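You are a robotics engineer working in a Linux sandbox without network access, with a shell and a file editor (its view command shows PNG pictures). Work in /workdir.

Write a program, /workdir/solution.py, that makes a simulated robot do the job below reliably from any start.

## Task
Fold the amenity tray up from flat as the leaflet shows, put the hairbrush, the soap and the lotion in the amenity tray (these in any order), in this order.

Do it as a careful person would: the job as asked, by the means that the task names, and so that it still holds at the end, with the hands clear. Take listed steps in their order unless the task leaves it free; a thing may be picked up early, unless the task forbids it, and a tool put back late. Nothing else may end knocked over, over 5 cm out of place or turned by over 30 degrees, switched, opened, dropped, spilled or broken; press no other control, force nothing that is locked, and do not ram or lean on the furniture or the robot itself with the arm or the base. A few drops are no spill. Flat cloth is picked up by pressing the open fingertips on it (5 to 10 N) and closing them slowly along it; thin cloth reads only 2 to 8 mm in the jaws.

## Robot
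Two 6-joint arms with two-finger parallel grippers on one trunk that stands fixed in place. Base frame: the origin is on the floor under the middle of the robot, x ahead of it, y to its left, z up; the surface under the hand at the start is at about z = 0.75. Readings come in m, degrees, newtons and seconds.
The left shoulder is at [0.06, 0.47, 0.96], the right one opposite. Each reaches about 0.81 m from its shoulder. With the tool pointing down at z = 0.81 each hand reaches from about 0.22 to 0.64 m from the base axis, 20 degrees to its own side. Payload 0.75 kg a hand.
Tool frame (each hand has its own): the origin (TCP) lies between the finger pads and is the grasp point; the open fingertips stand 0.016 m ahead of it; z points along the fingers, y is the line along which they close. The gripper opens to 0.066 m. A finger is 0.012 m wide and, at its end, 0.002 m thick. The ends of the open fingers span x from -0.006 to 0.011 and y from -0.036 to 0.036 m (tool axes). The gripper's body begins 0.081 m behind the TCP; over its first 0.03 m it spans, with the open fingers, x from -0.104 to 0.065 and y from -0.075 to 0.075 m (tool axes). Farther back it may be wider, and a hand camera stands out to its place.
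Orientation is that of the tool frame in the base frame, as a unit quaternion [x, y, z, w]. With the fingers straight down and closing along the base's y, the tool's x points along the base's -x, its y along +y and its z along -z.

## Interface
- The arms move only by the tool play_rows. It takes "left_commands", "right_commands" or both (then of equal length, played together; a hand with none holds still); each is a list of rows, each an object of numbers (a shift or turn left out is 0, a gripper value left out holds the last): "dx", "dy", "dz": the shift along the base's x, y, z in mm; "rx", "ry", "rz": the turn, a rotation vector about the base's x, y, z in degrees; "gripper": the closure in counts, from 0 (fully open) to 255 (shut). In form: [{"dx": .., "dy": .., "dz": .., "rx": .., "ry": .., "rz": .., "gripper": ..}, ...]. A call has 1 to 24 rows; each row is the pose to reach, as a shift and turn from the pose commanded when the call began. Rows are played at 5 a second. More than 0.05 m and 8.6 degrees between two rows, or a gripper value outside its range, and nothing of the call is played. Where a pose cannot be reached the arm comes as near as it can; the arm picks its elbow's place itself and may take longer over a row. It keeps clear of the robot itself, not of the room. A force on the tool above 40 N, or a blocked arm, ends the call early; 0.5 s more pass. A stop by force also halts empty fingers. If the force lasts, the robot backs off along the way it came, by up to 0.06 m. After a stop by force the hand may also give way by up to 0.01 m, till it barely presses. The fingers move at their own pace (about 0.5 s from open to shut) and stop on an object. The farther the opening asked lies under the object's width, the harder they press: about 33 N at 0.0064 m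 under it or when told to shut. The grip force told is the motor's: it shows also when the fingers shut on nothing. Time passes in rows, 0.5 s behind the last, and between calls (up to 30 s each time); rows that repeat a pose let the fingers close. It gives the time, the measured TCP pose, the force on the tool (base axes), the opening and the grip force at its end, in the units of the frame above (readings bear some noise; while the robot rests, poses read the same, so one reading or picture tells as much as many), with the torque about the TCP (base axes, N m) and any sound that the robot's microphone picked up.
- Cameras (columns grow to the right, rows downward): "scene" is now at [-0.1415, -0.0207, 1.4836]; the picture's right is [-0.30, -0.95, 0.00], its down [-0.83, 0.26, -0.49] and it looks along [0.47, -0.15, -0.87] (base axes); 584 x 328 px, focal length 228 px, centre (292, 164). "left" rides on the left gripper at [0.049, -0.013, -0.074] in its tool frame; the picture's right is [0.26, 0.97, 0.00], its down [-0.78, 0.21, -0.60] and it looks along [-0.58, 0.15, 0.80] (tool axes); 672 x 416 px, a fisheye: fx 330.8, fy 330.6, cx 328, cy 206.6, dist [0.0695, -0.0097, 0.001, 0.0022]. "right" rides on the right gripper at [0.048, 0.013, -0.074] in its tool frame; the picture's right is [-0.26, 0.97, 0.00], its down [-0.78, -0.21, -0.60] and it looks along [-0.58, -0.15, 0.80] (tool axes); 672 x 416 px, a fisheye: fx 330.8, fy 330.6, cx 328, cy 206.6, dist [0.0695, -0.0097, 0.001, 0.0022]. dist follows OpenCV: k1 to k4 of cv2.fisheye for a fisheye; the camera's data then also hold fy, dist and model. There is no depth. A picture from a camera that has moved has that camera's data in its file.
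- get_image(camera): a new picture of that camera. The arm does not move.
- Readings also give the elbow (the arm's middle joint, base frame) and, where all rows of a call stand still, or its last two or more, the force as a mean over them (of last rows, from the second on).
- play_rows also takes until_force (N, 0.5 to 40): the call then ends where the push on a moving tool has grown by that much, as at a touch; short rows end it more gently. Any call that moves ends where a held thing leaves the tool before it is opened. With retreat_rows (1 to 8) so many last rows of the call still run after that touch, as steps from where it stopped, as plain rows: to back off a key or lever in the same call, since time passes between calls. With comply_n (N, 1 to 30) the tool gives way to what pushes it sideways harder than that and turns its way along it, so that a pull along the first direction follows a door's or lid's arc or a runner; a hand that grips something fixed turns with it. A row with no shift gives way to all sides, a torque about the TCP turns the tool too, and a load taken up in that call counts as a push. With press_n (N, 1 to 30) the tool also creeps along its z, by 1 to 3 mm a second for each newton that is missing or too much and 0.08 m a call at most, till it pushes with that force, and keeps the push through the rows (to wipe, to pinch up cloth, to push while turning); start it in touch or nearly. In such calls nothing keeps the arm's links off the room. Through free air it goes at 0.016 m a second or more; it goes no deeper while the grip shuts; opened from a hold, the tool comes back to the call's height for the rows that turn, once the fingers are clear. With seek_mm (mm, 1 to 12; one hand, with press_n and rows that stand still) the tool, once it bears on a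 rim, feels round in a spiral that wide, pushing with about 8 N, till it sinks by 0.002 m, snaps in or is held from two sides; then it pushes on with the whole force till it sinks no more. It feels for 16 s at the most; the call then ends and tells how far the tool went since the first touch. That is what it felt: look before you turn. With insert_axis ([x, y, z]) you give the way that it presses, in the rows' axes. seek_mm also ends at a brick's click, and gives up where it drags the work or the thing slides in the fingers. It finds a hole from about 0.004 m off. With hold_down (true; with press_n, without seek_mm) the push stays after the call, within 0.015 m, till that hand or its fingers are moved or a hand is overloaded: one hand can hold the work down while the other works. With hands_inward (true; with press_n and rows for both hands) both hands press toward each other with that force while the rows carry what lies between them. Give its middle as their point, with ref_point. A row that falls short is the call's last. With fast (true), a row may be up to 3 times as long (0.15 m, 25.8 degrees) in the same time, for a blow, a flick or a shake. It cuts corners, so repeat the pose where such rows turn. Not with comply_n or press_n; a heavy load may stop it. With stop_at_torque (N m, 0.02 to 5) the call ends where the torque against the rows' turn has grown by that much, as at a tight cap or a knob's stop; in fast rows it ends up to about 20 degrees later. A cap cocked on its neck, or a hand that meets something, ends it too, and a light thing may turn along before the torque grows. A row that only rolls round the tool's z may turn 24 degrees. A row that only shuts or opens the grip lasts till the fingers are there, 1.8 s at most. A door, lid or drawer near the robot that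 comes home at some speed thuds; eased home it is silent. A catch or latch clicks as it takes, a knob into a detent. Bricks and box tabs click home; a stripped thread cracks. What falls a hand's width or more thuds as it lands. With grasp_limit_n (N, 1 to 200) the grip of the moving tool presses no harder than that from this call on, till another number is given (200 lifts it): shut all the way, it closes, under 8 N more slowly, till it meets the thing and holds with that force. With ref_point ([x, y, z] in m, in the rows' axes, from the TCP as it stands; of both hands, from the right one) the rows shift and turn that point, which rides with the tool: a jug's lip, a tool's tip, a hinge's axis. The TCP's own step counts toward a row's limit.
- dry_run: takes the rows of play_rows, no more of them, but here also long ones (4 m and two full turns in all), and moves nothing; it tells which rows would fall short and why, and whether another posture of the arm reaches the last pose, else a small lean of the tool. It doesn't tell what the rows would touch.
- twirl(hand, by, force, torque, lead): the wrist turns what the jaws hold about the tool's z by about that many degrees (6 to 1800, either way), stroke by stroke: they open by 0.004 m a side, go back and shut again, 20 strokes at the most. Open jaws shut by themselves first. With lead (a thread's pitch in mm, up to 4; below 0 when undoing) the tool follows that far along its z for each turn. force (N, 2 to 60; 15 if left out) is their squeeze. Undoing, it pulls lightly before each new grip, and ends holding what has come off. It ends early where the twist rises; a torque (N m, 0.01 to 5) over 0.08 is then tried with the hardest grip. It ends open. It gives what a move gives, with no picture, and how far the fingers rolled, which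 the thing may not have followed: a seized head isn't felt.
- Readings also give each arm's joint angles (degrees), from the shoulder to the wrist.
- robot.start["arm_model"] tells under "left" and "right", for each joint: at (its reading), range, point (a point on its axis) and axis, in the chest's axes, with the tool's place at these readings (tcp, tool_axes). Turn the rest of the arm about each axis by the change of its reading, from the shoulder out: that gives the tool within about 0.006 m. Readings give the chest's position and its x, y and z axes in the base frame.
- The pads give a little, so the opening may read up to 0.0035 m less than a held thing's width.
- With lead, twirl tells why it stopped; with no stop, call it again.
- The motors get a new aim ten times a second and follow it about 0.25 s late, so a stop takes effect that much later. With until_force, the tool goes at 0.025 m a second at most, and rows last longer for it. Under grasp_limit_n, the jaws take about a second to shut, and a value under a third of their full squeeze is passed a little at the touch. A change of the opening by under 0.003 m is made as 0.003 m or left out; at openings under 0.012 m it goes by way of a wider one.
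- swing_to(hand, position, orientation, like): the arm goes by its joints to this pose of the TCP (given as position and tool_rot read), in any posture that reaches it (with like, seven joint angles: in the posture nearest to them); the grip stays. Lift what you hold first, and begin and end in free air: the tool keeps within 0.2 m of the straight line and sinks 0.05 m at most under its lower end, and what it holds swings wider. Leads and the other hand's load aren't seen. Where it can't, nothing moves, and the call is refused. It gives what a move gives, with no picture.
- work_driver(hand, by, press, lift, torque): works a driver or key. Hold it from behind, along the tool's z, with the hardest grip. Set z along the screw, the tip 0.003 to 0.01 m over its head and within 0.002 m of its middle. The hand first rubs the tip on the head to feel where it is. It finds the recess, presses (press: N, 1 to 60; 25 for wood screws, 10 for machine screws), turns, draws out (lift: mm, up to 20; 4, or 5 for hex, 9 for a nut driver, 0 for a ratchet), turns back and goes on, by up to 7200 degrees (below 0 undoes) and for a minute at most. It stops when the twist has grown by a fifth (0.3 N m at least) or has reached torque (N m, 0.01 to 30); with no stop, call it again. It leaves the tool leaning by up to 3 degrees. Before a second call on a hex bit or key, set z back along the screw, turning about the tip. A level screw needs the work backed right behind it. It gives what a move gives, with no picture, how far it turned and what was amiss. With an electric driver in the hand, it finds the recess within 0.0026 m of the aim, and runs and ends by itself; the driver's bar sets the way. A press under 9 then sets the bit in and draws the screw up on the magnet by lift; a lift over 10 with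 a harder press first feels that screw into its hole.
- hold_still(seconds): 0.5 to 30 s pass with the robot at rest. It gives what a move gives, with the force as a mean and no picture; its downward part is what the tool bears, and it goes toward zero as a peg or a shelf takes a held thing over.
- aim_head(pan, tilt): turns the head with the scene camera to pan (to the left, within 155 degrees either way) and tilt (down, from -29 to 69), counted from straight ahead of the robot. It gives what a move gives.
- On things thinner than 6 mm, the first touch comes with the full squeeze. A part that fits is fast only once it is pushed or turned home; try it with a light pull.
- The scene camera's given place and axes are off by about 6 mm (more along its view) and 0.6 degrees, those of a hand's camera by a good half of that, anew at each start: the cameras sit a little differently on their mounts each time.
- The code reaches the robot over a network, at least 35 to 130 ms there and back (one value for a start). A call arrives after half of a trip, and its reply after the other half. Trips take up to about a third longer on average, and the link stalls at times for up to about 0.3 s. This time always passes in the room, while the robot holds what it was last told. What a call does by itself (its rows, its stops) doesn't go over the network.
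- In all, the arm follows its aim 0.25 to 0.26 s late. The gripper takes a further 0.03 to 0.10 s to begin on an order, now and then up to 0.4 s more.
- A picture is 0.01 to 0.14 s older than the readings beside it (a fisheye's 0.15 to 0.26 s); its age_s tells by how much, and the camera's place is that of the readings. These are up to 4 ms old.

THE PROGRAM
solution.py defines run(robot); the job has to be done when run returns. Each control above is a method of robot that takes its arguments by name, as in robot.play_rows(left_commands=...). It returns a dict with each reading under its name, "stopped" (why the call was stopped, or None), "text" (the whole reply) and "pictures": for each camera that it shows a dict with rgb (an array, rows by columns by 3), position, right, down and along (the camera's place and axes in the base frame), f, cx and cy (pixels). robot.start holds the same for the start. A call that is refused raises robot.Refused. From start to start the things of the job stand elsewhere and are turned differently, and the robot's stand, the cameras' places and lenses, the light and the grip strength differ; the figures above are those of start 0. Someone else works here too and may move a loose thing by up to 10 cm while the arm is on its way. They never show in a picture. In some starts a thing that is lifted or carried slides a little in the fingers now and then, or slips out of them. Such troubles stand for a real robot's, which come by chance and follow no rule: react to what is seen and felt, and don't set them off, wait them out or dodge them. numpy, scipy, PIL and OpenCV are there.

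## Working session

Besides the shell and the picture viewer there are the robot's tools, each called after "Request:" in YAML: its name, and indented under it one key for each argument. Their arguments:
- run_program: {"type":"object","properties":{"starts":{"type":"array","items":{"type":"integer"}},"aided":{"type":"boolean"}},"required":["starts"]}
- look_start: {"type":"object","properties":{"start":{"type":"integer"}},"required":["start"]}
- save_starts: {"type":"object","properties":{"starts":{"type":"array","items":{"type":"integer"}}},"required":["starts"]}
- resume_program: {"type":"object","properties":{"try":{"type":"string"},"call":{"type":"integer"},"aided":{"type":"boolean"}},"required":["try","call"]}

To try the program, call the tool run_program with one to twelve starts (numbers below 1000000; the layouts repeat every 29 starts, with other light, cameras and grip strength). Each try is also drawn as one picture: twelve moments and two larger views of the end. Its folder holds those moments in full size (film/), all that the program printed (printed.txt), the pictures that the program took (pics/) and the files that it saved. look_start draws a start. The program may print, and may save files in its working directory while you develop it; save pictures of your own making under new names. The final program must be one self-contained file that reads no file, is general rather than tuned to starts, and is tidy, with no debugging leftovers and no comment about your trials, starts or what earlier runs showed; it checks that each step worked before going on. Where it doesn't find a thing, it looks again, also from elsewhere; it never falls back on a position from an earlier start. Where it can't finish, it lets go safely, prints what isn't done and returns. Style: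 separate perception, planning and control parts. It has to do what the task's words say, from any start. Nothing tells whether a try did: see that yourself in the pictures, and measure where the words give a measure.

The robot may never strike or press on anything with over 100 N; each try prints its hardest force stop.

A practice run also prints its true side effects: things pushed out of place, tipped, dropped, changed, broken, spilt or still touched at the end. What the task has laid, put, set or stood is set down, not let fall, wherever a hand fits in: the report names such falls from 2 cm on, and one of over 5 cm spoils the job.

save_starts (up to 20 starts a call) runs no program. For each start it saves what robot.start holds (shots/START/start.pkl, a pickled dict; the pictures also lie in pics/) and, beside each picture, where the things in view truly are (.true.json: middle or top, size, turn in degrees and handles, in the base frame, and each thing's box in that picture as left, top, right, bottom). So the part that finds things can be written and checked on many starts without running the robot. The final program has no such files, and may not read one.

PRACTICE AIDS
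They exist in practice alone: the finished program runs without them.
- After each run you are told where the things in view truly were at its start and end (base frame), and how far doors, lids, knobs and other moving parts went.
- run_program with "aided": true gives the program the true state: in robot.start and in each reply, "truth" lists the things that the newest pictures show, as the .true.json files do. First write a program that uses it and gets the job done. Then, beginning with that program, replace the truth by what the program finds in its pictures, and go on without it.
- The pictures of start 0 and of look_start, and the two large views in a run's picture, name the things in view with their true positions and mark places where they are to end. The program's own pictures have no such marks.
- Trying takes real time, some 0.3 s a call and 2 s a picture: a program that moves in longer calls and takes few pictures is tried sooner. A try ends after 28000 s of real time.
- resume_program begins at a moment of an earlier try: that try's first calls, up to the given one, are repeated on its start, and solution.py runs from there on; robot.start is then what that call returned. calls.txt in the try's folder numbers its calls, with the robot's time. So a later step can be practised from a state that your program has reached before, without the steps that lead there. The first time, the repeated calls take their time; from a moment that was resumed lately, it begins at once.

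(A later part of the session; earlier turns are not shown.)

```bash
cd /workdir && cat dev/p1_geometry.py dev/p2_tray.py
```

```text
"""Folds the roll-end amenity tray and packs the hairbrush, the soap and the lotion into it.

Lengths are in millimetres and angles in degrees, except at the robot's interface.
"""
import itertools
import re
from dataclasses import dataclass, field, replace

import cv2
import numpy as np
from scipy import ndimage
from scipy.optimize import least_squares
from scipy.spatial import ConvexHull, cKDTree
from scipy.spatial.transform import Rotation

# ======================================================================================
# Geometry
# ======================================================================================

X, Y, Z = np.eye(3)
SIDES = (1, -1)
TABLE = 750.0


def vec(*values):
    return np.array(values, float)


def unit(v):
    v = np.asarray(v, float)
    return v / (np.linalg.norm(v, axis=-1, keepdims=True) + 1e-12)


def sind(angle):
    return np.sin(np.radians(angle))


def cosd(angle):
    return np.cos(np.radians(angle))


def bearing(x, y):
    return np.degrees(np.arctan2(y, x))


def wrap(angle, period=360.0):
    return (angle + period / 2) % period - period / 2


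def ramp(value, low, high):
    return np.clip((value - low) / (high - low), 0, 1)


def turn(rotation_vector):
    """The matrix of a rotation vector."""
    return cv2.Rodrigues(np.radians(np.asarray(rotation_vector, float)))[0]


def turn_of(matrix):
    """The rotation vector of a matrix."""
    return Rotation.from_matrix(matrix).as_rotvec(degrees=True)


def axes_from(z, x):
    """Axes with the given z, and with x as near to the given one as it can be."""
    z = unit(z)
    x = unit(x - z * np.dot(x, z))
    return np.column_stack([x, np.cross(z, x), z])


class Pose:
    """A rigid placement: axes R and origin p."""

    def __init__(self, R=None, p=(0, 0, 0)):
        self.R = np.eye(3) if R is None else R
        self.p = np.array(p, float)

    @staticmethod
    def level(x, y, z, yaw):
        return Pose(turn(Z * yaw), (x, y, z))

    @staticmethod
    def about(point, rotation_vector):
        R = turn(rotation_vector)
        return Pose(R, point - R @ point)

    def __matmul__(self, other):
        return Pose(self.R @ other.R, self.R @ other.p + self.p)

    def __call__(self, points):
        return np.asarray(points, float) @ self.R.T + self.p

    def inverse(self):
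        return Pose(self.R.T, -self.R.T @ self.p)

    def shifted(self, by):
        return Pose(self.R, self.p + by)

    def nudged(self, step):
        """Shifted by step[:3] and turned about its own origin by step[3:6]."""
        return Pose(turn(step[3:6]) @ self.R, self.p + step[:3])

    def step_to(self, other):
        return np.r_[other.p - self.p, turn_of(other.R @ self.R.T)]

    @property
    def yaw(self):
        return bearing(self.R[0, 0], self.R[1, 0])


def box_corners(xs, ys, zs):
    return np.array(list(itertools.product(xs, ys, zs)), float)


def points_along(polygon, spacing):
    """Points along the sides of a closed polygon."""
    return np.vstack([np.linspace(a, b, int(np.linalg.norm(b - a) / spacing) + 1, endpoint=False)
                      for a, b in zip(polygon, np.roll(polygon, -1, axis=0))])


def box_skin(low, high, spacing):
    """Points on the faces of a box."""
    grid = box_corners(*(np.linspace(a, b, int((b - a) / spacing) + 2) for a, b in zip(low, high)))
    return grid[np.any((grid == low) | (grid == high), axis=1)]


# ======================================================================================
# Models of the robot
# ======================================================================================

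JOINTS = [0, 1, 3, 4, 5, 6]
TIP_AHEAD = 16.0
FULL_OPENING = 66.0
TOOL_IN_LINK = np.array([[0, 0, 1], [0, 1, 0], [-1, 0, 0]], float)


@dataclass
class Chain:
    """An arm's kinematics. Poses are those of the tool's axes at the fingertips."""
    sense: float
    shoulder: Pose
    lengths: np.ndarray
    zero: np.ndarray
    limits: np.ndarray

    @staticmethod
    def from_model(model, chest):
        points = (np.array(model["point"]) + chest) * 1000
        tcp = (np.array(model["tcp"]) + chest) * 1000
        upper, fore, hand = points[3] - points[1], points[5] - points[3], tcp - points[5]
        lean = bearing(upper[2], np.dot(upper, np.cross(model["axis"][1], Z))) - model["at"][1]
        lengths = np.linalg.norm([upper, fore, hand], axis=1) + [0, 0, TIP_AHEAD]
        return Chain(np.sign(model["axis"][0][2]), Pose(p=points[1]), lengths,
                     vec(0, lean, -90 - lean, 0, 0, 0), np.array(model["range"])[JOINTS])

    def links(self, joints):
        """The fingertips' pose, and each joint's axis and a point on it."""
        q = joints + self.zero
        s = self.sense
        waist = self.shoulder.R @ turn(Z * s * q[0])
        elbow = self.shoulder.p + waist @ vec(sind(q[1]), 0, cosd(q[1])) * self.lengths[0]
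        forearm = waist @ turn(Y * (q[1] + q[2])) @ turn(X * s * q[3])
        wrist = elbow + forearm[:, 0] * self.lengths[1]
        hand = forearm @ turn(Y * q[4]) @ turn(X * s * q[5])
        axes = [s * waist[:, 2], waist[:, 1], waist[:, 1], s * forearm[:, 0], forearm[:, 1], s * hand[:, 0]]
        points = [self.shoulder.p, self.shoulder.p, elbow, wrist, wrist, wrist]
        return Pose(hand @ TOOL_IN_LINK, wrist + hand[:, 0] * self.lengths[2]), np.array(axes), np.array(points)

    def pose(self, joints):
        return self.links(joints)[0]

    def solve(self, pose):
        """The joint angles for a pose, elbow up; an arm that falls short comes out straight."""
        local = self.shoulder.inverse() @ pose
        wrist = local.p - local.R[:, 2] * self.lengths[2]
        a, b = self.lengths[:2]
        span = np.clip(np.linalg.norm(wrist), 100, a + b - 1e-6)
        heading = bearing(wrist[0], wrist[1])
        rise = bearing(np.hypot(wrist[0], wrist[1]), wrist[2])
        lean = 90 - rise - np.degrees(np.arccos((a * a + span * span - b * b) / (2 * a * span)))
        pitch = np.degrees(np.arccos((b * b + span * span - a * a) / (2 * b * span))) - rise
        M = (turn(Z * heading) @ turn(Y * pitch)).T @ local.R @ TOOL_IN_LINK.T
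        bend = np.degrees(np.arccos(np.clip(M[0, 0], -1, 1)))
        s = self.sense
        return vec(s * heading, lean, pitch - lean, s * bearing(-M[2, 0], M[1, 0]), bend,
                   s * bearing(M[0, 2], M[0, 1])) - self.zero

    def spare_reach(self, pose):
        wrist = pose.p - pose.R[:, 2] * self.lengths[2]
        return self.lengths[:2].sum() - np.linalg.norm(wrist - self.shoulder.p)

    def reaches(self, pose, margin=0.0):
        joints = self.solve(pose)
        room = np.minimum(joints - self.limits[:, 0], self.limits[:, 1] - joints)
        return self.spare_reach(pose) > 2 + margin and room.min() > 2.5 + margin / 2 and joints[4] > 6 + margin / 2

    def way(self, start, goal):
        """Poses on the straight line to the goal, turned as the joints would turn the tool."""
        first, last = self.solve(start), self.solve(goal)
        count = int(max(np.abs(last - first).max() / 5.5, np.linalg.norm(goal.p - start.p) / 28)) + 1
        poses = []
        for share in np.arange(1, count + 1) / count:
            by_joints = self.pose(first + share * (last - first))
            straight = Pose(by_joints.R, start.p + share * (goal.p - start.p))
            poses.append(straight)
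            outward = unit(straight.p - straight.R[:, 2] * self.lengths[2] - self.shoulder.p)
            straight.p -= outward * max(0.0, min(15.0, self.spare_reach(by_joints)) - self.spare_reach(straight))
        return poses[:-1] + [goal]

    def loads(self, joints, contact):
        """The joints' torques from gravity (N m), and their torques per newton at a point of the tool."""
        tip, axes, points = self.links(joints)
        shoulder, elbow, wrist = points[1:4]
        masses = [(1, 0.80, (shoulder + 2 * elbow) / 3), (2, 0.32, 0.65 * elbow + 0.35 * wrist),
                  (3, 0.41, 0.15 * elbow + 0.85 * wrist), (4, 0.12, wrist + 45 * tip.R[:, 2]),
                  (5, 0.65, tip((-8, 0, -126)))]
        gravity = np.zeros(6)
        for link, mass, centre in masses:
            lever = (centre - points) / 1000
            torque = 9.81 * mass * (lever[:, 0] * axes[:, 1] - lever[:, 1] * axes[:, 0])
            gravity[:link + 1] += torque[:link + 1]
        return gravity, np.cross(axes, tip(contact) - points) / 1000

    def corrected(self, errors):
        """The chain with errors of its joints' zeros (6), its mounting (5) and its two long links."""
        return replace(self, zero=self.zero + errors[:6],
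                       shoulder=self.shoulder.nudged(np.r_[errors[6:11], 0]),
                       lengths=self.lengths + np.r_[errors[11:13], 0])


SAG_PER_NM = vec(0, 0.158, 0.160, 0.75, 0.5, 0)
GIVE_PER_NM = vec(0.25, 0.245, 0.25, 0.65, 0.65, 0.65)
FRICTION = vec(0.19, 0.16, 0.37, 0.16, 0.09, 0.29)
FRICTION_PER_NM = vec(0.03, 0.076, 0.02, 0.1, 0.15, 0)

# A finger in the fingertips' frame; its y counts from half the opening.
TIP_MIDDLE = 3.2
FINGER_EDGES = [((8.1, 2.05, 0), (16.4, 19.55, -40.5), 0.08, 0.9),
                ((8.1, 0.05, 0), (-1.7, 0.05, 0), 0.25, 0.75),
                ((-1.7, 0.05, 0), (-21.6, 5.6, -55.5), 0.05, 0.95)]
FINGER_SECTIONS = [(0, -1.7, 8.1, 0, 2), (-40, -16, 16.4, 4, 19.5), (-52, -21, 19.5, 4, 22),
                   (-62, -24, 30, 2, 22), (-74, -27, 31, 2, 22), (-96, -22, 22, 2, 22)]
# The rail, the motor, the hand camera, a bracket and the wrist.
HAND_BODY = [box_corners((-22, 22), (-76, 76), (-122, -96)), box_corners((-40, 30), (-22, 22), (-150, -96)),
             box_corners((22, 65), (-26, 26), (-112, -85)), box_corners((-115, -40), (-26, 26), (-158, -112)),
             box_corners((-35, 35), (-35, 35), (-250, -150))]
PLATFORM_FRONT, PLATFORM_TOP = 200.0, 835.0


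def finger_pieces(opening):
    """The corners of the convex pieces that make up both fingers."""
    rings = [box_corners((x0, x1), (y0 + opening / 2, y1 + opening / 2), (z,))
             for z, x0, x1, y0, y1 in FINGER_SECTIONS]
    return [np.vstack(pair) * (1, side, 1) for side in SIDES for pair in zip(rings, rings[1:])]


def faces_of(pieces):
    """The planes that bound each of some convex pieces."""
    return np.array([np.resize(np.unique(ConvexHull(piece).equations.round(6), axis=0), (8, 4)) for piece in pieces])


def gap_to(faces, points):
    """About how far the nearest point is from the nearest piece; negative inside one."""
    return (faces[..., :3] @ points.T + faces[..., 3:]).max(axis=1).min(initial=500.0)


BODY_FACES = faces_of(HAND_BODY)
FINGER_FACES = faces_of(finger_pieces(0)[:len(FINGER_SECTIONS) - 1])
BODY_SKIN = np.vstack([box_skin(piece[0], piece[-1], 22) for piece in HAND_BODY])


def hand_gap(pose, opening, points, fingers=True):
    """The clearance between a hand and some points."""
    local = pose.inverse()(points)
    local = local[np.all(np.abs(local - (-25, 0, -120)) < (130, 116, 170), axis=1)]
    gap = gap_to(BODY_FACES, local)
    local[:, 1] = np.abs(local[:, 1]) - opening / 2
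    return min(gap, gap_to(FINGER_FACES, local)) if fingers else gap


def hand_skin(pose, opening):
    return pose(np.vstack([BODY_SKIN, *finger_pieces(opening)]))

# ======================================================================================
# Models of the tray and the toiletries
# ======================================================================================
# The tray's frame lies on the table under the middle of its floor, with x along its length.

CARD = 3.0
WALL_HINGE, WALL_EDGE = 59.0, 107.2
EAR_HINGE, EAR_EDGE = 95.0, 150.3
OUTER_HINGE, TOP_HINGE, INNER_HINGE, INNER_EDGE = 98.3, 146.3, 153.2, 199.8
WALL_WIDTH, FLAP_WIDTH = WALL_EDGE - WALL_HINGE, INNER_EDGE - TOP_HINGE
RIM_HEIGHT = 52.0


@dataclass
class Panel:
    parent: object
    hinge: np.ndarray
    outward: np.ndarray
    outline: np.ndarray


def blank_panels():
    """The panels of the flat blank, each after the one that it hangs on."""
    def mirrored(half):
        return np.array(half + [(x, -y) for x, y in half[::-1]])

    def hinge(x, y):
        return vec(x, y, CARD / 2)

    wall = np.array([(-EAR_HINGE, WALL_HINGE), (-EAR_HINGE, WALL_EDGE),
                     (EAR_HINGE, WALL_EDGE), (EAR_HINGE, WALL_HINGE)])
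    ear = np.array([(EAR_HINGE, 63), (EAR_HINGE, 105.2), (125.1, 103.3),
                    (EAR_EDGE, 89.3), (EAR_EDGE, 67), (144, 63)])
    outer = mirrored([(OUTER_HINGE, 60.3), (142, 60.3), (TOP_HINGE, 56.7)])
    top = mirrored([(TOP_HINGE, 56.7), (INNER_HINGE, 56.3)])
    inner = mirrored([(INNER_HINGE, 56.3), (INNER_EDGE, 53.4)])
    panels = {"floor": Panel(None, None, None, mirrored([(-OUTER_HINGE, WALL_HINGE), (OUTER_HINGE, WALL_HINGE)]))}
    for side in SIDES:
        panels["wall", side] = Panel("floor", hinge(0, side * WALL_HINGE), side * Y, wall * (1, side))
        for end in SIDES:
            panels["ear", end, side] = Panel(("wall", side), hinge(end * EAR_HINGE, 0), end * X, ear * (end, side))
    for end in SIDES:
        panels["outer", end] = Panel("floor", hinge(end * OUTER_HINGE, 0), end * X, outer * (end, 1))
        panels["top", end] = Panel(("outer", end), hinge(end * TOP_HINGE, 0), end * X, top * (end, 1))
        panels["inner", end] = Panel(("top", end), hinge(end * INNER_HINGE, 0), end * X, inner * (end, 1))
    return panels


PANELS = blank_panels()
CREASES = list(PANELS)[1:]


def rim_samples():
    """Points along the flat blank's cut edges, the edges' outward normals and the faces' normals."""
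    samples = []
    for panel in PANELS.values():
        middle = panel.outline.mean(axis=0)
        for a, b in zip(panel.outline, np.roll(panel.outline, -1, axis=0)):
            length, along = np.linalg.norm(b - a), unit(b - a)
            normal = vec(-along[1], along[0])
            normal *= np.sign(normal @ (a - middle))
            for x, y in a + np.arange(4, length - 3.5, 3.0)[:, None] * along:
                if not (abs(x) > INNER_EDGE - 1 and 17 < abs(y) < 46):
                    samples += [(x, y, 0, *normal, 0, -1), (x, y, CARD, *normal, 0, 1)]
    table = np.array(samples)
    return table[:, :3], table[:, 3:6], table[:, 6:] * Z


RIM_PLACE, RIM_OUTWARD, RIM_FACE = rim_samples()
PRISMS = {name: np.array([(x, y, z) for z in (0, CARD) for x, y in panel.outline]) for name, panel in PANELS.items()}
BORDERS = {name: points_along(np.array([(x, y, CARD / 2) for x, y in panel.outline]), 5)
           for name, panel in PANELS.items()}


@dataclass
class Tray:
    """Where the tray lies and how far each crease is folded."""
    pose: Pose
    folds: dict = field(default_factory=lambda: dict.fromkeys(CREASES, 0.0))
    name = "amenity tray"
    colours = ("teal",)
    radius = 210.0

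    def panel_poses(self):
        poses = {"floor": self.pose}
        for name in CREASES:
            panel = PANELS[name]
            axis = vec(panel.outward[1], -panel.outward[0], 0)
            poses[name] = poses[panel.parent] @ Pose.about(panel.hinge, axis * self.folds[name])
        return poses

    def solids(self):
        return [pose(PRISMS[name]) for name, pose in self.panel_poses().items()]

    def skin(self, without=()):
        """Points along the panels' borders."""
        return np.vstack([pose(BORDERS[name]) for name, pose in self.panel_poses().items() if name not in without])

    def at(self, pose):
        return Tray(pose, self.folds)

    def with_folds(self, changes):
        return Tray(self.pose, {**self.folds, **changes})

    def varied(self, step, folds):
        return Tray(self.pose.nudged(step), {name: angle + folds.get(name, 0) for name, angle in self.folds.items()})

    def reversed(self):
        """The same tray with its frame turned half round."""
        return Tray(self.pose @ Pose.level(0, 0, 0, 180),
                    {(kind, *(-sign for sign in signs)): angle for (kind, *signs), angle in self.folds.items()})


def end_folds(end, outer, top, inner):
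    return {("outer", end): outer, ("top", end): top, ("inner", end): inner}


@dataclass
class Item:
    """One of the toiletries. Its frame lies at its middle, with x along its length and z up as it stands."""
    name: str
    colours: tuple
    size: np.ndarray
    round: bool
    pieces: list
    pose: Pose = field(default_factory=Pose)

    @staticmethod
    def carton(name, colour, *size):
        return Item(name, (colour,), vec(*size), False, [box_corners(*np.outer(size, (-0.5, 0.5)))])

    @staticmethod
    def bottle(name, colours, *profile):
        circle = np.column_stack([cosd(np.arange(0, 360, 20)), sind(np.arange(0, 360, 20))])
        size = vec(profile[0][0], profile[0][0], profile[-1][1])
        rings = [np.column_stack([circle * width / 2, np.full(len(circle), z - size[2] / 2)]) for width, z in profile]
        return Item(name, colours, size, True, [np.vstack(pair) for pair in zip(rings, rings[1:])])

    @property
    def radius(self):
        return np.linalg.norm(self.size) / 2

    @property
    def height(self):
        return np.ptp(np.vstack(self.solids())[:, 2])

    def solids(self):
        return [self.pose(piece) for piece in self.pieces]

    def skin(self):
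        if self.round:
            return np.vstack([np.linspace(*np.split(solid, 2), 8).reshape(-1, 3) for solid in self.solids()])
        return self.pose(box_skin(-self.size / 2, self.size / 2, 7))

    def at(self, pose):
        return replace(self, pose=pose)

    def varied(self, step, folds):
        return self.at(self.pose.nudged(step))


ITEMS = [Item.carton("hairbrush", "white", 130, 28, 20), Item.carton("soap", "pink", 60, 45, 22),
         Item.bottle("lotion", ("amber", "dark"), (32, 0), (32, 52), (22, 61), (22, 75))]



def on_table(thing, x=430.0, y=0.0, lift=0.0):
    """The thing as it would stand at some place on the table."""
    depth = 0 if isinstance(thing, Tray) else thing.size[2] / 2 + lift
    return thing.at(Pose(p=(x, y, TABLE + depth)))
```

```bash
cd /workdir && cat dev/p4_planning.py
```

```text
# ======================================================================================
# Planning
# ======================================================================================

class Setback(Exception):
    """A step did not go as planned, or cannot be planned."""


@dataclass
class Waypoint:
    """A pose of the fingertips, with the opening and the force that they are to exert there.

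    aside is how far along the tool's y from their middle that force acts.
    """
    pose: Pose
    opening: float = None
    push: np.ndarray = field(default_factory=lambda: np.zeros(3))
    aside: float = 0.0

    def raised(self, by):
        return Waypoint(self.pose.shifted(Z * by), self.opening)


def placed(frame, waypoints):
    return [replace(w, pose=frame @ w.pose, push=frame.R @ w.push) for w in waypoints]


def tool_at(point, z, x):
    """The pose that has the middle between the fingertips at a point."""
    R = axes_from(z, x)
    return Pose(R, point - R[:, 0] * TIP_MIDDLE)


def leaning(toward, angle):
    """Where the fingers point when the hand leans toward a side."""
    return -Z * cosd(angle) - toward * sind(angle)


def heading(angle):
    return vec(cosd(angle), sind(angle), 0)


def reachable(chain, waypoints, margin=8.0):
    """Whether an arm can pass through the waypoints without unwinding its wrist."""
    if not all(chain.reaches(w.pose, margin) for w in waypoints):
        return False
    return np.abs(np.diff([chain.solve(w.pose) for w in waypoints], axis=0)).max(initial=0) < 150


def clearance(waypoints, points, fingers=True):
    return min(hand_gap(w.pose, w.opening, points, fingers) for w in waypoints)


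def first(options, failure):
    for option in options:
        return option
    raise Setback(failure)


class Scene:
    """What is known of the table and the things on it."""

    def __init__(self, bench, tray, items):
        self.bench, self.tray, self.items = bench, tray, {item.name: item for item in items}

    def surroundings(self, without=()):
        """Points on everything but the tray."""
        return np.vstack([self.bench.fixed, *(item.skin() for name, item in self.items.items() if name not in without)])

    def everything(self, without=()):
        return np.vstack([self.surroundings(without), self.tray.skin()])

    def room_gauge(self):
        """Gives a function that tells how much room the tray would have on the table at some poses."""
        points = self.surroundings([item.name for item in self.items.values() if holds(self.tray, item)])
        tree = cKDTree(points[points[:, 2] < TABLE + 30, :2])
        outline = self.tray.at(Pose()).skin()[::2]
        return lambda *poses: min(tree.query(pose(outline)[:, :2], distance_upper_bound=40)[0].min(initial=40)
                                  for pose in poses)


def holds(tray, item):
    """Whether an item lies within the walls of the folded tray and low in it."""
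    local = tray.pose.inverse()(np.vstack(item.solids()))
    return np.all(np.abs(local[:, :2]) < (EAR_HINGE, WALL_HINGE + 5)) and local[:, 2].min() < 12


# ---- Free flight and looking ----------------------------------------------------------

def rest_pose(chain):
    return Pose(axes_from(-Z, -X), (270, chain.shoulder.p[1], TABLE + 260))


def plan_flight(chain, start, goal, opening, obstacles):
    """Waypoints through free air: straight if that is clear, else higher or nearer to the shoulder."""
    def room(poses):
        return min(min(hand_gap(pose, opening, obstacles), hand_skin(pose, opening)[:, 2].min() - TABLE) for pose in poses)

    def withdrawn(pose, up, back):
        return pose.shifted(Z * up + back * unit((chain.shoulder.p - pose.p) * (1, 1, 0)))

    needed = min(12.0, room([start, goal]) - 1)
    routes = [[]] + [[withdrawn(start, up, back), withdrawn(goal, up, back)]
                     for back in (0, 50, 110) for up in (30, 70, 120)] + [[withdrawn(start, 90, 50), rest_pose(chain)]]
    best = None
    for route in routes:
        stops = [start, *route, goal]
        poses = [pose for a, b in zip(stops, stops[1:]) for pose in chain.way(a, b)]
        if all(chain.reaches(pose) for pose in poses):
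            gap = room(poses)
            if gap >= needed:
                return [Waypoint(pose, opening) for pose in poses]
            best = max(best or (gap, poses), (gap, poses), key=lambda pair: pair[0])
    if best is None or best[0] < min(3.0, needed - 3):
        raise Setback("there is no clear way for the hand")
    return [Waypoint(pose, opening) for pose in best[1]]


def plan_retreat(chain, start):
    """Waypoints back along the fingers and up, to above the tray's rim."""
    rise = max(0.0, TABLE + 110 - start.p[2])
    back = start.shifted(-start.R[:, 2] * min(rise, 12) + Z * min(rise, 4))
    for inward in (0, 20, 50, 90):
        up = back.shifted(Z * rise + inward * unit((chain.shoulder.p - start.p) * (1, 1, 0)))
        if chain.reaches(up):
            return [Waypoint(back), Waypoint(up)]
    return [Waypoint(back)]


def viewpoint(chain, mount, target, distance, roll, obstacles, side=0.0, lean=5.0):
    """A pose from which a hand's camera sees the target ahead of its open fingers; None if there is none.

    The hand leans toward its shoulder as far as it has to, and by side to the left of that.
    """
    inward = unit((chain.shoulder.p - target) * (1, 1, 0))
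    sight = unit(vec(-0.56, -0.1 * np.sign(mount.p[1]), 0.82))
    for farther, angle in itertools.product((0, 50, 110), np.arange(lean, 62, 6)):
        z = turn(inward * side) @ leaning(inward, angle)
        R = axes_from(z, turn(Z * roll) @ inward)
        pose = Pose(R, target - R @ (sight * (distance + farther) + mount.p))
        steep = -(R @ sight)[2] > 0.55
        if (steep and pose.p[2] > TABLE + 85 and chain.reaches(pose, 14)
                and hand_gap(pose, FULL_OPENING, obstacles) > 22):
            return pose
    return None


def viewpoints(chain, mount, target, distance, obstacles, wishes):
    """Those of the wished views (roll, side, lean) that can be had."""
    poses = (viewpoint(chain, mount, target, distance, roll, obstacles, side, lean) for roll, side, lean in wishes)
    return (pose for pose in poses if pose is not None)


CALIBRATION_VIEWS = [(0, 0, -20), (-55, 15, 5), (-110, 0, 20), (0, 25, 5), (55, -15, 5), (110, 0, 20), (0, -25, 5),
                     (-140, 10, 30), (140, -10, 30), (-30, -10, 0), (30, 10, 0), (-80, -15, 10), (80, 15, 10)]
PAIR_VIEWS = [(-40, 0, -13), (40, 0, -13), (0, 20, -13), (0, -20, -13), (-90, 0, 0), (90, 0, 0), (-140, 0, 20), (140, 0, 20)]


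# ---- Raising a panel from the table with one hand --------------------------------------

@dataclass
class Jaw:
    """The fingers set across a crease: one is anchored behind it, the other works the panel beyond it.

    The frame, given in the tray's, lies under the crease with y toward the panel. The hand tilts about the anchored fingertip.
    """
    frame: Pose
    flip: int
    width: float

    def at(self, anchor, tilt, span, opening=None, press=0.0, lift=0.0):
        middle = vec(0, -anchor, CARD + lift) + vec(0, cosd(tilt), sind(tilt)) * span / 2
        return Waypoint(self.frame @ tool_at(middle, leaning(-Y, tilt), self.flip * X),
                        span if opening is None else max(0.0, opening), -press * Z, self.flip * span / 2)

    def anchor(self, angle):
        """How far behind the crease the one finger can stand while the other clears the panel's edge."""
        return min(40.0, FULL_OPENING - 3.2 - self.width * cosd(angle) - CARD / 2 * sind(angle))

    def span(self, anchor, tilt, angle):
        """The opening at which the working finger touches the panel."""
        face = (np.linspace(0, self.width, 200)[:, None] * vec(cosd(angle), sind(angle))
                + CARD / 2 * vec(sind(angle), -cosd(angle) - 1) + (anchor, 0))
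        depth = face @ vec(-sind(tilt), cosd(tilt))
        return (face @ vec(cosd(tilt), sind(tilt)) - 0.1 * depth)[depth >= min(0, depth.max())].max()

    def profile(self, anchor, angle, tilt, most, goal):
        """Pairs of the panel's angle and the hand's tilt: the edge is levered up till the jaws can close on it."""
        pairs = [(angle, tilt)]
        depth = self.width * sind(angle - tilt) - anchor * sind(tilt)
        while angle - tilt < 38 and tilt < most:
            tilt = min(tilt + 2.5, most)
            angle = tilt + np.degrees(np.arcsin((depth + anchor * sind(tilt)) / self.width))
            pairs.append((angle, tilt))
        if angle - tilt >= 36:
            most = max(tilt, min(most, 42))
            top = goal if anchor > 32 else min(134, most + 84 + max(0, anchor - 18))
            pairs += [(a, min(most, tilt + 0.7 * (a - angle))) for a in np.linspace(angle, top, int((top - angle) / 3.5) + 2)[1:]]
        return pairs

    def stroke(self, anchor, profile, squeeze):
        """Waypoints along a profile; the anchored finger presses hardest where it would slip most easily."""
        return [self.at(anchor, tilt, span, span - max(squeeze, np.interp(angle, (110, 145), (3.5, 9))),
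                        np.interp(angle, (20, 45, 60, 115, 145), (28, 24, 21, 21, 32)))
                for angle, tilt in profile for span in [self.span(anchor, tilt, angle) - 0.5]]

    def release(self, anchor, tilt, span):
        spans = np.linspace(span, FULL_OPENING, int((FULL_OPENING - span) / 7) + 2)[1:]
        return [self.at(anchor, tilt, span + 1, press=14), self.at(anchor, tilt, min(span + 4, FULL_OPENING), press=6),
                *(self.at(anchor, tilt, s, lift=1.5) for s in spans), self.at(anchor, 0, FULL_OPENING, lift=3)]


HOVER = 75.0


def wall_jaw(side, station, flip):
    return Jaw(Pose.level(station, side * WALL_HINGE, 0, 90 - 90 * side), flip, WALL_WIDTH)


FLAP_JAW = Jaw(Pose.level(TOP_HINGE, 0, 0, -90), -1, FLAP_WIDTH)


def wall_station(chain, tray, side, surroundings, margin=8.0):
    """Where along a long wall, and which way round, the hand can make all its strokes; None if nowhere."""
    options = []
    for station, flip in itertools.product((0, 30, -30, 60, -60), SIDES):
        jaw = wall_jaw(side, station, flip)
        keys = placed(tray.pose, [jaw.at(15, -3, 66, lift=HOVER), jaw.at(15, -3, 66), jaw.at(15, 46, 58),
                                  jaw.at(40, 42, 18), jaw.at(40, 0, 66)])
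        if reachable(chain, keys, margin) and clearance(keys, surroundings) > 12 + margin / 2:
            options.append((abs(station) + abs(chain.solve(keys[0].pose)[5]) / 10, station, flip))
    return min(options)[1:] if options else None


def wall_profile(jaw, tray, side, anchor, tilt, goal):
    """The farthest stroke that keeps the hand's body off the other long wall."""
    other = tray.skin(without=[name for name in PANELS if name != ("wall", -side)])
    for most in (46, 42, 38, 35, 32, 29):
        profile = jaw.profile(anchor, tray.folds["wall", side], tilt, most, goal)
        if clearance(jaw.stroke(anchor, profile, 0), other, fingers=False) > 1.5:
            break
    return profile


def plan_drag(chain, scene):
    """The hand's place on the flat blank and the shortest shift after which both long walls can be raised."""
    tray, room, surroundings = scene.tray, scene.room_gauge(), scene.surroundings()
    needed = min(14.0, room(tray.pose) - 1)
    shifts = sorted(box_corners(np.arange(-160, 161, 20), np.arange(-160, 261, 20), [0]), key=np.linalg.norm)
    inward = unit((chain.shoulder.p - tray.pose.p) * (1, 1, 0))

    def options():
        for shift in shifts[1:]:
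            goal = tray.at(tray.pose.shifted(shift))
            if not scene.bench.carries(goal.pose) or room(*(tray.pose.shifted(shift * k / 4) for k in range(1, 5))) < needed:
                continue
            if all(wall_station(chain, goal, side, surroundings, 22) for side in SIDES):
                for lean in (0, 12, 24, 36):
                    press = Waypoint(tool_at(tray.pose.p + Z * CARD, leaning(inward, lean), inward), 60.0)
                    keys = [press.raised(HOVER), press, Waypoint(press.pose.shifted(shift), 60.0)]
                    if reachable(chain, keys, 20) and clearance(keys, surroundings) > 12:
                        yield press, shift

    return first(options(), "the blank cannot be brought within reach")


# ---- Closing the end at the tray's +x; all waypoints are in the tray's frame -------------

def ear_grip(side, angle, opening=0.0):
    up, inward = vec(0, side * cosd(89), sind(89)), vec(0, -side * sind(89), cosd(89))
    along = X * cosd(angle) + inward * sind(angle)
    point = vec(EAR_HINGE, side * WALL_HINGE, CARD / 2) + 22 * up + 31 * along
    return Waypoint(tool_at(point, side * along * sind(10) - up * cosd(10), -side * along), opening)


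def ear_swing(side, start, end):
    return [ear_grip(side, angle) for angle in np.linspace(start, end, int(abs(end - start) / 5.5) + 2)[1:]]


def astride(x, z, lean, span, squeeze=0.0, push=(0, 0), outer=False):
    """Both fingers in the tray's middle plane; x and z are those of the inner fingertip, or of the outer one."""
    middle = vec(x, 0, z) + vec(cosd(lean), 0, -sind(lean)) * (-span if outer else span) / 2
    return Waypoint(tool_at(middle, leaning(X, lean), Y), max(0.0, span - squeeze), vec(push[0], 0, push[1]))


def raising_pass():
    """The outer finger slides under the end's flap, stands it up and breaks the crease at its top."""
    def finger(x, z, lean, push=(0, 0)):
        return astride(x, z, lean, 50, push=push, outer=True)

    approach = [finger(215, 75, 55), finger(215, 10, 55)]
    slide = [finger(212, 2.5, 55), finger(190, 2.5, 55)]
    lift = [finger(OUTER_HINGE + r * cosd(a), 1.5 + r * sind(a), lean, (-1.5 * sind(a), 1.5 * cosd(a)))
            for a, r, lean in ((12, 88, 55), (28, 78, 52), (45, 71, 48), (65, 68, 42), (88, 68, 36))]
    bend = [finger(OUTER_HINGE - 19.3 * sind(a), 49.5 + 19.3 * cosd(a), 32, (-7 * cosd(a), -7 * sind(a)))
            for a in (15, 35, 55, 75, 95)]
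    leave = [finger(86, 64, 32), finger(105, 72, 35), finger(135, 66, 40), finger(160, 55, 40),
             finger(200, 70, 40), finger(200, 110, 40)]
    return approach, slide, lift, bend, leave


def rolling_pass():
    """The fingers stand astride the end wall; the inner one rolls the flap over and pinches it home."""
    approach = [astride(150, 115, 30, 46), astride(150, 84, 30, 46)]
    roll = [astride(122, 78, 30, 46), astride(84, 72, 30, 48, 0, (-2, 0)), astride(57, 57, 28, 49, 0, (-2, -2)),
            astride(55, 38, 20, 48, 0, (0, -3)), astride(60, 23, 10, 41, 1, (0, -3)), astride(68, 14, 3, 32, 1.5, (0, -1))]
    pinch = [astride(73, 11.5, 0, 27, 2), astride(75, 11.5, 0, 25, 5, (0, 1)), astride(78, 12, 0, 22, 8, (0, 2)),
             astride(83, 12, 0, 17, 9, (0, 2)), astride(88, 12, 0, 12, 12, (0, 2))]
    return approach, roll, pinch


def seating_grip(lean=0.0, opening=0.0, press=0.0):
    return Waypoint(tool_at(vec(94.5, 0, 12), leaning(X, lean), Y), opening, -press * Z)


def ridge_press(height=RIM_HEIGHT, press=0.0):
    return Waypoint(tool_at(vec(93, 0, height), -Z, -X), 56.0, -press * Z)


def end_routines():
    """Key waypoints of each unbroken stretch of work on an end."""
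    jaw = FLAP_JAW
    return [[jaw.at(10, -2, 66, lift=HOVER), jaw.at(10, -2, 66), jaw.at(10, 31, 62)],
            *([ear_grip(side, -45, 66).raised(HOVER), *(ear_grip(side, a) for a in (-45, 0, 45, 95, 125, 150))] for side in SIDES),
            sum(raising_pass(), [])[::2], sum(rolling_pass(), []) + [seating_grip(-10), seating_grip().raised(HOVER)],
            [ridge_press(), ridge_press().raised(50)]]


END_ROUTINES = end_routines()


def holding_poses(tray):
    """Where the shut fingers of the other hand can press the floor down meanwhile, the best first."""
    worker = np.vstack([hand_skin(w.pose, w.opening) for routine in END_ROUTINES for w in routine])
    worker, card = worker[worker[:, 0] < 60], tray.at(Pose()).skin(without=["floor"])
    found = []
    for x, y, lean, toward, roll in itertools.product((-16, -26, -36, -46, -58, -70), (0, -20, 20), range(15, 51, 5),
                                                      (180, 160, 140, 120, 200), range(0, 360, 45)):
        pose = tool_at(vec(x, y, CARD), leaning(heading(toward), lean), heading(toward + roll))
        if pose(BODY_SKIN)[:, 2].min() > 12:
            gap = min(hand_gap(pose, 0, card) - 1, 6)
            if gap > 0 and (gap := min(gap, hand_gap(pose, 0, worker) - 5)) > 0:
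                found.append((lean + 2 * max(0, -40 - x) + abs(y) / 4 - 5 * gap, Waypoint(pose, 0.0, Z * min(-20, x * 0.37))))
    return [hold for _, hold in sorted(found, key=lambda pair: pair[0])]


def plan_hold(chain, frame, holds, surroundings, margin=4.0):
    """The waypoint that holds the tray down and one above it to come from; None if there is none."""
    for hold in holds:
        if chain.spare_reach(frame @ hold.pose) > margin + 2:
            hold, = placed(frame, [hold])
            keys = [hold, Waypoint(hold.pose.shifted(-hold.pose.R[:, 2] * 40 + Z * 50), 0.0)]
            if reachable(chain, keys, margin) and clearance(keys, surroundings) > 6 + margin / 2:
                return keys
    return None


def workable(worker, holder, frame, holds, surroundings, margin):
    routines = [placed(frame, routine) for routine in END_ROUTINES]
    return (all(reachable(worker, routine, margin) for routine in routines)
            and plan_hold(holder, frame, holds, surroundings, margin) is not None
            and all(clearance(routine, surroundings) > 4 + margin / 2 for routine in routines))


def work_poses(worker, holder, scene, holds):
    """Poses of the tray at which its +x end can be closed, the best first."""
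    room, surroundings = scene.room_gauge(), scene.surroundings()
    grid = box_corners(np.arange(345, 540, 10), np.arange(45, 345, 10), np.arange(50, 111, 7.5))
    frames = (Pose.level(x, y, TABLE, yaw) for x, y, yaw in
              sorted(grid, key=lambda pose: np.linalg.norm((pose - (400, 130, 85)) * (1, 0.7, 1.5))))
    frames = [frame for frame in frames if scene.bench.carries(frame.shifted(-X * 5)) and room(frame) > 10]
    for margin in (18, 11, 6):
        for frame in frames:
            if room(frame) > margin and workable(worker, holder, frame, holds, surroundings, margin):
                yield frame


# ---- Carrying the tray by a long wall ----------------------------------------------------

def carrying_grips():
    return [Waypoint(tool_at(vec(station, side * WALL_HINGE, 26), leaning(X, lean), flip * X), 0.0)
            for station, lean in ((0, 0), (40, 0), (-40, 0), (35, 22), (-35, -22))
            for side, flip in itertools.product(SIDES, SIDES)]


def plan_carry(chain, scene, goals):
    """A grip in the tray's frame and the tray's poses on a clear way to one of the goals."""
    start, room, surroundings = scene.tray.pose, scene.room_gauge(), scene.surroundings()
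    needed = min(12.0, room(start) - 2)
    spots = box_corners(np.arange(380, 521, 35), np.arange(100, 381, 40), [TABLE])

    def way(goal, spot, swing):
        def slide(a, b, yaw):
            return [Pose.level(*p, yaw) for p in np.linspace(a, b, int(np.linalg.norm(b - a) / 20) + 2)[1:]]

        turning = [Pose.level(*spot, start.yaw + a) for a in np.linspace(0, swing, int(abs(swing) / 5) + 2)[1:]]
        return [start, *slide(start.p, spot, start.yaw), *turning, *slide(spot, goal.p, goal.yaw)]

    def options():
        for goal in goals:
            swing = wrap(goal.yaw - start.yaw)
            swings = [swing, swing - 360 * np.sign(swing)] if abs(swing) > 110 else [swing]
            detours = sorted([goal.p, start.p, *spots], key=lambda p: np.linalg.norm(p - start.p) + np.linalg.norm(p - goal.p))
            for spot, swing in itertools.product(detours[:24], swings):
                poses = way(goal, spot, swing)
                if room(*poses[::2]) < needed:
                    continue
                for grip in carrying_grips():
                    keys = [Waypoint(pose @ grip.pose, 30.0) for pose in [*poses[::4], goal]]
                    keys = [keys[0].raised(HOVER), *keys, keys[-1].raised(HOVER)]
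                    if reachable(chain, keys) and clearance(keys, surroundings) > 10:
                        yield grip, poses

    return first(options(), "there is no clear way for the tray")
```

```bash
cd /workdir && cat dev/p5_control.py dev/p6_lookout.py dev/p7_folding.py
```

```text
# ======================================================================================
# Control
# ======================================================================================

ROW_KEYS = ("dx", "dy", "dz", "rx", "ry", "rz")
MAX_ROWS = 24
FULL_GRIP = 200
TIP_TO_TCP = Pose(p=(0, 0, -TIP_AHEAD))


class Arm:
    """One arm's state, and the commands that take it to true poses in spite of sag and friction."""

    def __init__(self, name, start):
        self.name = name
        chest = np.round(start["chest position"], 3)
        self.nominal = self.chain = Chain.from_model(start["arm_model"][name], chest)
        self.read(start)
        self.nominal_mount = self.mount = self.reported.inverse() @ reported_camera(start["pictures"][name])
        self.commanded = self.reported
        self.aim = Waypoint(self.pose, self.opening)
        self.slack = np.zeros(6)

    def read(self, reply):
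        R = Rotation.from_quat(reply[self.name + "_tool_rot"]).as_matrix()
        self.reported = Pose(R, np.array(reply[self.name + "_position"]) * 1000 + TIP_AHEAD * R[:, 2])
        self.joints = self.nominal.solve(self.reported)
        self.opening = reply[self.name + "_gripper_width"] * 1000
        self.force = np.array(reply[self.name + "_wrist_force"])

    @property
    def pose(self):
        return self.chain.pose(self.joints)

    def command_for(self, waypoint):
        """The pose to command for the next waypoint, which becomes the arm's aim."""
        joints = self.chain.solve(waypoint.pose)
        self.slack = np.clip(self.slack + (joints - self.chain.solve(self.aim.pose)) / 0.04, -1, 1)
        self.aim = waypoint
        gravity, per_newton = self.nominal.loads(joints, Y * waypoint.aside)
        pushing = per_newton @ waypoint.push
        friction = (FRICTION + FRICTION_PER_NM * np.abs(gravity - pushing)) * self.slack
        return self.nominal.pose(joints - SAG_PER_NM * gravity + GIVE_PER_NM * pushing + friction)

    def recalibrate(self, chain, mount):
        self.aim = replace(self.aim, pose=chain.pose(self.chain.solve(self.aim.pose)))
        self.chain, self.mount = chain, mount

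    def lose_track(self):
        """After a call that ended early the robot takes the measured pose for the commanded one."""
        self.commanded = self.reported
        self.aim = Waypoint(self.pose, self.opening)

    def rows_for(self, waypoints):
        origin = self.commanded @ TIP_TO_TCP
        rows = []
        for waypoint in waypoints:
            self.commanded = self.command_for(waypoint)
            row = dict(zip(ROW_KEYS, map(float, origin.step_to(self.commanded @ TIP_TO_TCP))))
            row["gripper"] = int(round(255 * np.clip(1 - waypoint.opening / FULL_OPENING, 0, 1)))
            rows.append(row)
        return rows

    def steps_along(self, waypoints, stride):
        """Waypoints no farther apart than the stride, from the present aim on."""
        steps, last = [], self.aim
        for goal in waypoints:
            goal = replace(goal, opening=last.opening if goal.opening is None else goal.opening)
            way = last.pose.step_to(goal.pose)
            length = np.linalg.norm(way[:3]) + 1.3 * np.linalg.norm(goal.push - last.push)
            count = int(np.ceil(max(length / max(stride, 1.0), np.linalg.norm(way[3:]) / min(6.0, stride), 1)))
            for share in np.arange(1, count + 1) / count:
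                steps.append(Waypoint(last.pose.nudged(way * share), last.opening + share * (goal.opening - last.opening),
                                      last.push + share * (goal.push - last.push), goal.aside))
            last = goal
        return steps


class Rig:
    """The robot's arms, cameras and microphone."""

    def __init__(self, robot):
        self.robot = robot
        self.left, self.right = self.arms = [Arm(name, robot.start) for name in ("left", "right")]
        self.reply = robot.start
        self.clicks = 0
        self.head_error = np.zeros(3)

    def call(self, control, **arguments):
        """Calls a control; raises a setback if that ends early, unless a thing merely left the fingers."""
        try:
            self.reply = getattr(self.robot, control)(**arguments)
        except self.robot.Refused as refusal:
            raise Setback(f"the robot refused a move ({refusal})") from refusal
        text = self.reply["text"]
        self.clicks += sum(line.count("click") for line in text.splitlines() if "heard" in line)
        stop = self.reply["stopped"] or ("out of reach" if "out of reach" in text else "")
        for arm in self.arms:
            arm.read(self.reply)
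            if stop and (arm.name + "_commands" in arguments or f"({arm.name} hand)" in text):
                arm.lose_track()
        if stop and "left the tool" not in stop:
            raise Setback(f"a move was stopped ({stop})")
        return stop

    def wait(self, seconds):
        self.call("hold_still", seconds=seconds)

    def anchor_commands(self, arm):
        """Repeats the present pose as an absolute command, from which the following rows are counted."""
        arm.commanded = arm.command_for(Waypoint(arm.pose, arm.aim.opening))
        tcp = arm.commanded @ TIP_TO_TCP
        self.call("swing_to", hand=arm.name, position=(tcp.p / 1000).tolist(),
                  orientation=Rotation.from_matrix(tcp.R).as_quat().tolist(),
                  like=list(self.reply[arm.name + "_joint angles"]))

    def move(self, arm, *waypoints, stride=20.0, **options):
        """Follows the waypoints with at most stride between two rows."""
        steps = arm.steps_along(waypoints, stride)
        if not all(arm.chain.reaches(step.pose) for step in steps[len(steps) // 4:]):
            raise Setback(f"the {arm.name} arm cannot follow the path")
        while steps:
            stop = self.call("play_rows", **{arm.name + "_commands": arm.rows_for(steps[:MAX_ROWS])}, **options)
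            row = re.search(r"row (\d+)", stop)
            steps = steps[int(row.group(1)) if row else MAX_ROWS:]

    def grip(self, arm, opening, rows=2, **options):
        arm.aim = replace(arm.aim, opening=opening)
        self.move(arm, *[arm.aim] * rows, **options)

    def fly(self, arm, pose, opening, obstacles):
        """Goes to a pose through free air."""
        other, = (other for other in self.arms if other is not arm)
        obstacles = np.vstack([obstacles, hand_skin(other.pose, other.opening)])
        self.move(arm, *plan_flight(arm.chain, arm.aim.pose, pose, opening, obstacles), stride=30.0)

    def back_off(self, arm):
        """Takes the force off a hand, lets go and draws the hand out of whatever it is in."""
        self.move(arm, Waypoint(arm.pose, arm.opening), stride=40.0)
        self.grip(arm, min(FULL_OPENING, arm.opening + 14), grasp_limit_n=FULL_GRIP)
        self.move(arm, *plan_retreat(arm.chain, arm.aim.pose), stride=12.0)
        self.anchor_commands(arm)

    def look(self, arm):
        self.wait(0.5)
        picture = self.robot.get_image(camera=arm.name)["pictures"][arm.name]
        view = View(picture, arm.pose @ arm.mount)
        view.hide([arm.pose(piece) for piece in finger_pieces(arm.opening)], 3)
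        return view

    def aim_head(self, pan, tilt):
        self.call("aim_head", pan=pan, tilt=tilt)

    def look_with_head(self):
        self.wait(0.5)
        picture = self.robot.get_image(camera="scene")["pictures"]["scene"]
        return View(picture, reported_camera(picture).shifted(-self.head_error))


# ======================================================================================
# Looking for things
# ======================================================================================

HEAD_AIMS = [(0, 55), (-25, 52), (25, 52), (0, 42), (0, 66)]
TRAY_PLAY, TRAY_NUDGE = vec(12, 12, 0, 0, 0, 6), vec(3, 3, 0, 0, 0, 1.5)
GOOD_FIT = 0.06
ANY_FOLDS = {name: {"wall": (0, 112), "ear": (-84, 98)}[name[0]] for name in CREASES if name[0] in ("wall", "ear")}


class Lookout:
    """Finds the things with the robot's cameras and keeps the scene up to date."""

    def __init__(self, rig):
        self.rig = rig
        self.scene = None

    def fly(self, arm, pose, opening=FULL_OPENING, without=()):
        self.rig.fly(arm, pose, opening, self.scene.everything(without))

    def rest(self, *arms):
        for arm in arms:
            if np.linalg.norm(arm.aim.pose.p - rest_pose(arm.chain).p) > 30:
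                self.fly(arm, rest_pose(arm.chain))

    def survey(self):
        """A first scene from the head's pictures: the blank and the two cartons."""
        for arm in self.rig.arms:
            self.rig.anchor_commands(arm)
            self.rig.fly(arm, rest_pose(arm.chain), FULL_OPENING, np.zeros((0, 3)))
        for pan, tilt in HEAD_AIMS:
            self.rig.aim_head(pan, tilt)
            view = self.rig.look_with_head()
            blank, cartons = find_blank(view, on_table(Tray(Pose()), y=100), 520), find_cartons(view)
            if blank and cartons:
                self.scene = Scene(Bench(view, blank, cartons, 90), blank, cartons)
                return
        raise Setback("the flat tray and the toiletries are not to be seen")

    def calibrate(self):
        """Measures both arms' errors on the flat blank, which has to lie still meanwhile."""
        self.survey()
        blank, sightings, finger_fits = self.scene.tray, [], {}
        for arm in self.rig.arms:
            views, count = [], len(sightings)
            for pose in viewpoints(arm.chain, arm.mount, blank.pose.p, 250, self.scene.everything(), CALIBRATION_VIEWS):
                self.fly(arm, pose)
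                views.append(self.rig.look(arm))
                if fit := place_camera(views[-1], blank):
                    sightings.append(Sighting(arm.name, arm.joints, *fit))
                if len(sightings) == count + 7:
                    break
            if len(sightings) < count + 4:
                raise Setback(f"the {arm.name} hand's camera does not see the flat tray well")
            finger_fits[arm.name] = locate_mount(views, arm.mount, arm.opening)
            self.rest(arm)
        after = self.rig.look_with_head()
        again = find_blank(after, blank, 130)
        if not again or np.abs(again.skin() - blank.skin()).max() > 5:
            raise Setback("the flat tray was moved while it was being measured")
        chains, mounts, pose = calibrate({arm.name: arm.nominal for arm in self.rig.arms},
                                         {arm.name: arm.nominal_mount for arm in self.rig.arms},
                                         finger_fits, sightings, blank.pose)
        for arm in self.rig.arms:
            arm.recalibrate(chains[arm.name], mounts[arm.name])
        self.rig.head_error += blank.pose.p - pose.p
        after.camera = after.camera.shifted(pose.p - blank.pose.p)
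        cartons = find_cartons(after) or list(self.scene.items.values())
        self.scene = Scene(Bench(after, blank.at(pose), cartons, 90), blank.at(pose), cartons)
        self.overview = after

    def views_of(self, arm, target, distance, count=2):
        self.rest(*(other for other in self.rig.arms if other is not arm and not other.aim.push.any()))
        views = []
        for pose in itertools.islice(viewpoints(arm.chain, arm.mount, target, distance, self.scene.everything(), PAIR_VIEWS), count):
            self.fly(arm, pose)
            views.append(self.rig.look(arm))
        return views

    def places_to_look(self, thing):
        """Where a thing was, then where the head sees something like it, then places round about."""
        yield thing.pose.p
        self.rest(*self.rig.arms)
        for score, guess in candidates(self.rig.look_with_head(), [thing], 300, 180, 2):
            if score > 0.2:
                yield guess.pose.p
        for angle in range(0, 360, 90):
            yield thing.pose.p + 110 * heading(angle)

    def sight_tray(self, ranges=None):
        """Measures where the tray lies and the angles of the creases that may have changed."""
        arm, guess = self.rig.left, self.scene.tray
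        for place in self.places_to_look(guess):
            views = self.views_of(arm, place, 250)
            if not views:
                continue
            tray, wrong = measure(views, guess, TRAY_PLAY, ranges)
            if wrong > GOOD_FIT:
                _, moved = candidates(views[0], [guess.at(guess.pose.shifted(place - guess.pose.p))], 140, 66)[0]
                tray, wrong = min((tray, wrong), measure(views, moved, TRAY_PLAY, {**ANY_FOLDS, **(ranges or {})}),
                                  key=lambda fit: fit[1])
            if wrong < 3 * GOOD_FIT:
                self.scene.tray = tray
                if np.linalg.norm(tray.pose.p - place) > 45:
                    return self.sight_tray(ranges)
                return tray
        raise Setback("the tray is not to be seen")

    def confirm_tray(self, arm):
        """Checks from close by that the tray still lies as it did, and refines its pose."""
        old = self.scene.tray
        tray, wrong = measure([self.rig.look(arm)], old, TRAY_NUDGE)
        if wrong > 2 * GOOD_FIT or np.abs(tray.skin() - old.skin()).max() > 14:
            raise Setback("the tray has moved")
        self.scene.tray = tray
        return tray


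# ======================================================================================
# Folding
# ======================================================================================

WALLS = [("wall", side) for side in SIDES]
STANDING = 84.0


class Folder:
    """Folds the tray with the left hand, while the right one holds it down where that is needed."""

    def __init__(self, rig, lookout):
        self.rig, self.lookout = rig, lookout
        self.worker, self.holder = rig.left, rig.right

    @property
    def scene(self):
        return self.lookout.scene

    @property
    def tray(self):
        return self.lookout.scene.tray

    def expect(self, folds):
        self.scene.tray = self.tray.with_folds(folds)

    def follow(self, waypoints, **options):
        """Moves the working hand along waypoints in the tray's frame."""
        self.rig.move(self.worker, *placed(self.tray.pose, waypoints), **options)

    def hover(self, waypoint):
        """Brings the working hand to a waypoint in the tray's frame and checks the tray from there."""
        self.lookout.fly(self.worker, self.tray.pose @ waypoint.pose, waypoint.opening)
        self.lookout.confirm_tray(self.worker)

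    def drag(self):
        """Slides the flat blank with the fingertips pressed on its floor."""
        press, shift = plan_drag(self.worker.chain, self.scene)
        self.lookout.fly(self.worker, press.raised(HOVER).pose, press.opening)
        self.lookout.confirm_tray(self.worker)
        there = press.pose.shifted(shift)
        self.rig.move(self.worker, press.raised(10))
        self.rig.move(self.worker, press, replace(press, push=-14 * Z), stride=5)
        self.rig.move(self.worker, Waypoint(there, push=-14 * Z), stride=12)
        self.rig.move(self.worker, Waypoint(there), Waypoint(there).raised(HOVER))
        self.scene.tray = self.tray.at(self.tray.pose.shifted(0.85 * shift))
        self.lookout.sight_tray()

    def stroke(self, jaw, angle, profile_from, grip, dwell=0.0):
        """Works a panel up once; gives the angle that it was taken to."""
        flat = angle < 5
        anchor, tilt = jaw.anchor(angle), -2.0 if angle < 25 else 0.0
        self.hover(jaw.at(anchor, tilt, FULL_OPENING, lift=HOVER))
        self.follow([jaw.at(anchor, tilt, FULL_OPENING, lift=8)])
        self.follow([jaw.at(anchor, tilt, FULL_OPENING)], stride=3)
        span = jaw.span(anchor, tilt, angle)
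        self.follow([jaw.at(anchor, tilt, FULL_OPENING, press=20), jaw.at(anchor, tilt, span, press=20)], stride=10)
        if flat:
            tilt = -1.0
            self.follow([jaw.at(anchor, tilt, span, press=28)], stride=8)
            self.follow([jaw.at(anchor, tilt, span - 1, span - 8, press=28)], grasp_limit_n=grip)
            anchor = np.clip(self.worker.opening - jaw.width + 0.7, anchor - 8, anchor + 2)
        profile = profile_from(anchor, tilt)
        steps = jaw.stroke(anchor, profile, 3.5)
        if flat:
            steps = [replace(step, opening=min(step.opening, span - 8)) for step in steps]
        self.follow(steps)
        if dwell and profile[-1][0] > 115:
            self.rig.wait(dwell)
        self.follow(jaw.release(anchor, profile[-1][1], self.worker.opening), grasp_limit_n=FULL_GRIP)
        self.follow([jaw.at(anchor, 0, FULL_OPENING, lift=HOVER)])
        return profile[-1][0]

    def raise_walls(self):
        """Bends the long walls past upright, stroke by stroke, until they stay standing."""
        goals = dict.fromkeys(SIDES, 146.0)
        for _ in range(20):
            side = min(SIDES, key=lambda side: self.tray.folds["wall", side])
            angle = self.tray.folds["wall", side]
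            if angle >= STANDING:
                return
            stations = {s: wall_station(self.worker.chain, self.tray, s, self.scene.surroundings()) for s in SIDES}
            if not all(stations.values()):
                self.drag()
                continue
            jaw, upright = wall_jaw(side, *stations[side]), self.tray.at(Pose())
            reached = self.stroke(jaw, angle, lambda anchor, tilt: wall_profile(jaw, upright, side, anchor, tilt, goals[side]),
                                  grip=10, dwell=20)
            if reached > 140:
                goals[side] = min(goals[side] + 6, 164)
            self.expect({("wall", side): max(angle, 0.58 * reached - (0 if reached > 115 else 8))})
            ranges = {name: (0, 112) for name in WALLS}
            if reached > 125:
                ranges.update({("ear", end, side): (-84, 0) for end in SIDES})
            self.lookout.sight_tray(ranges)
        raise Setback("the long walls do not stay up")
```

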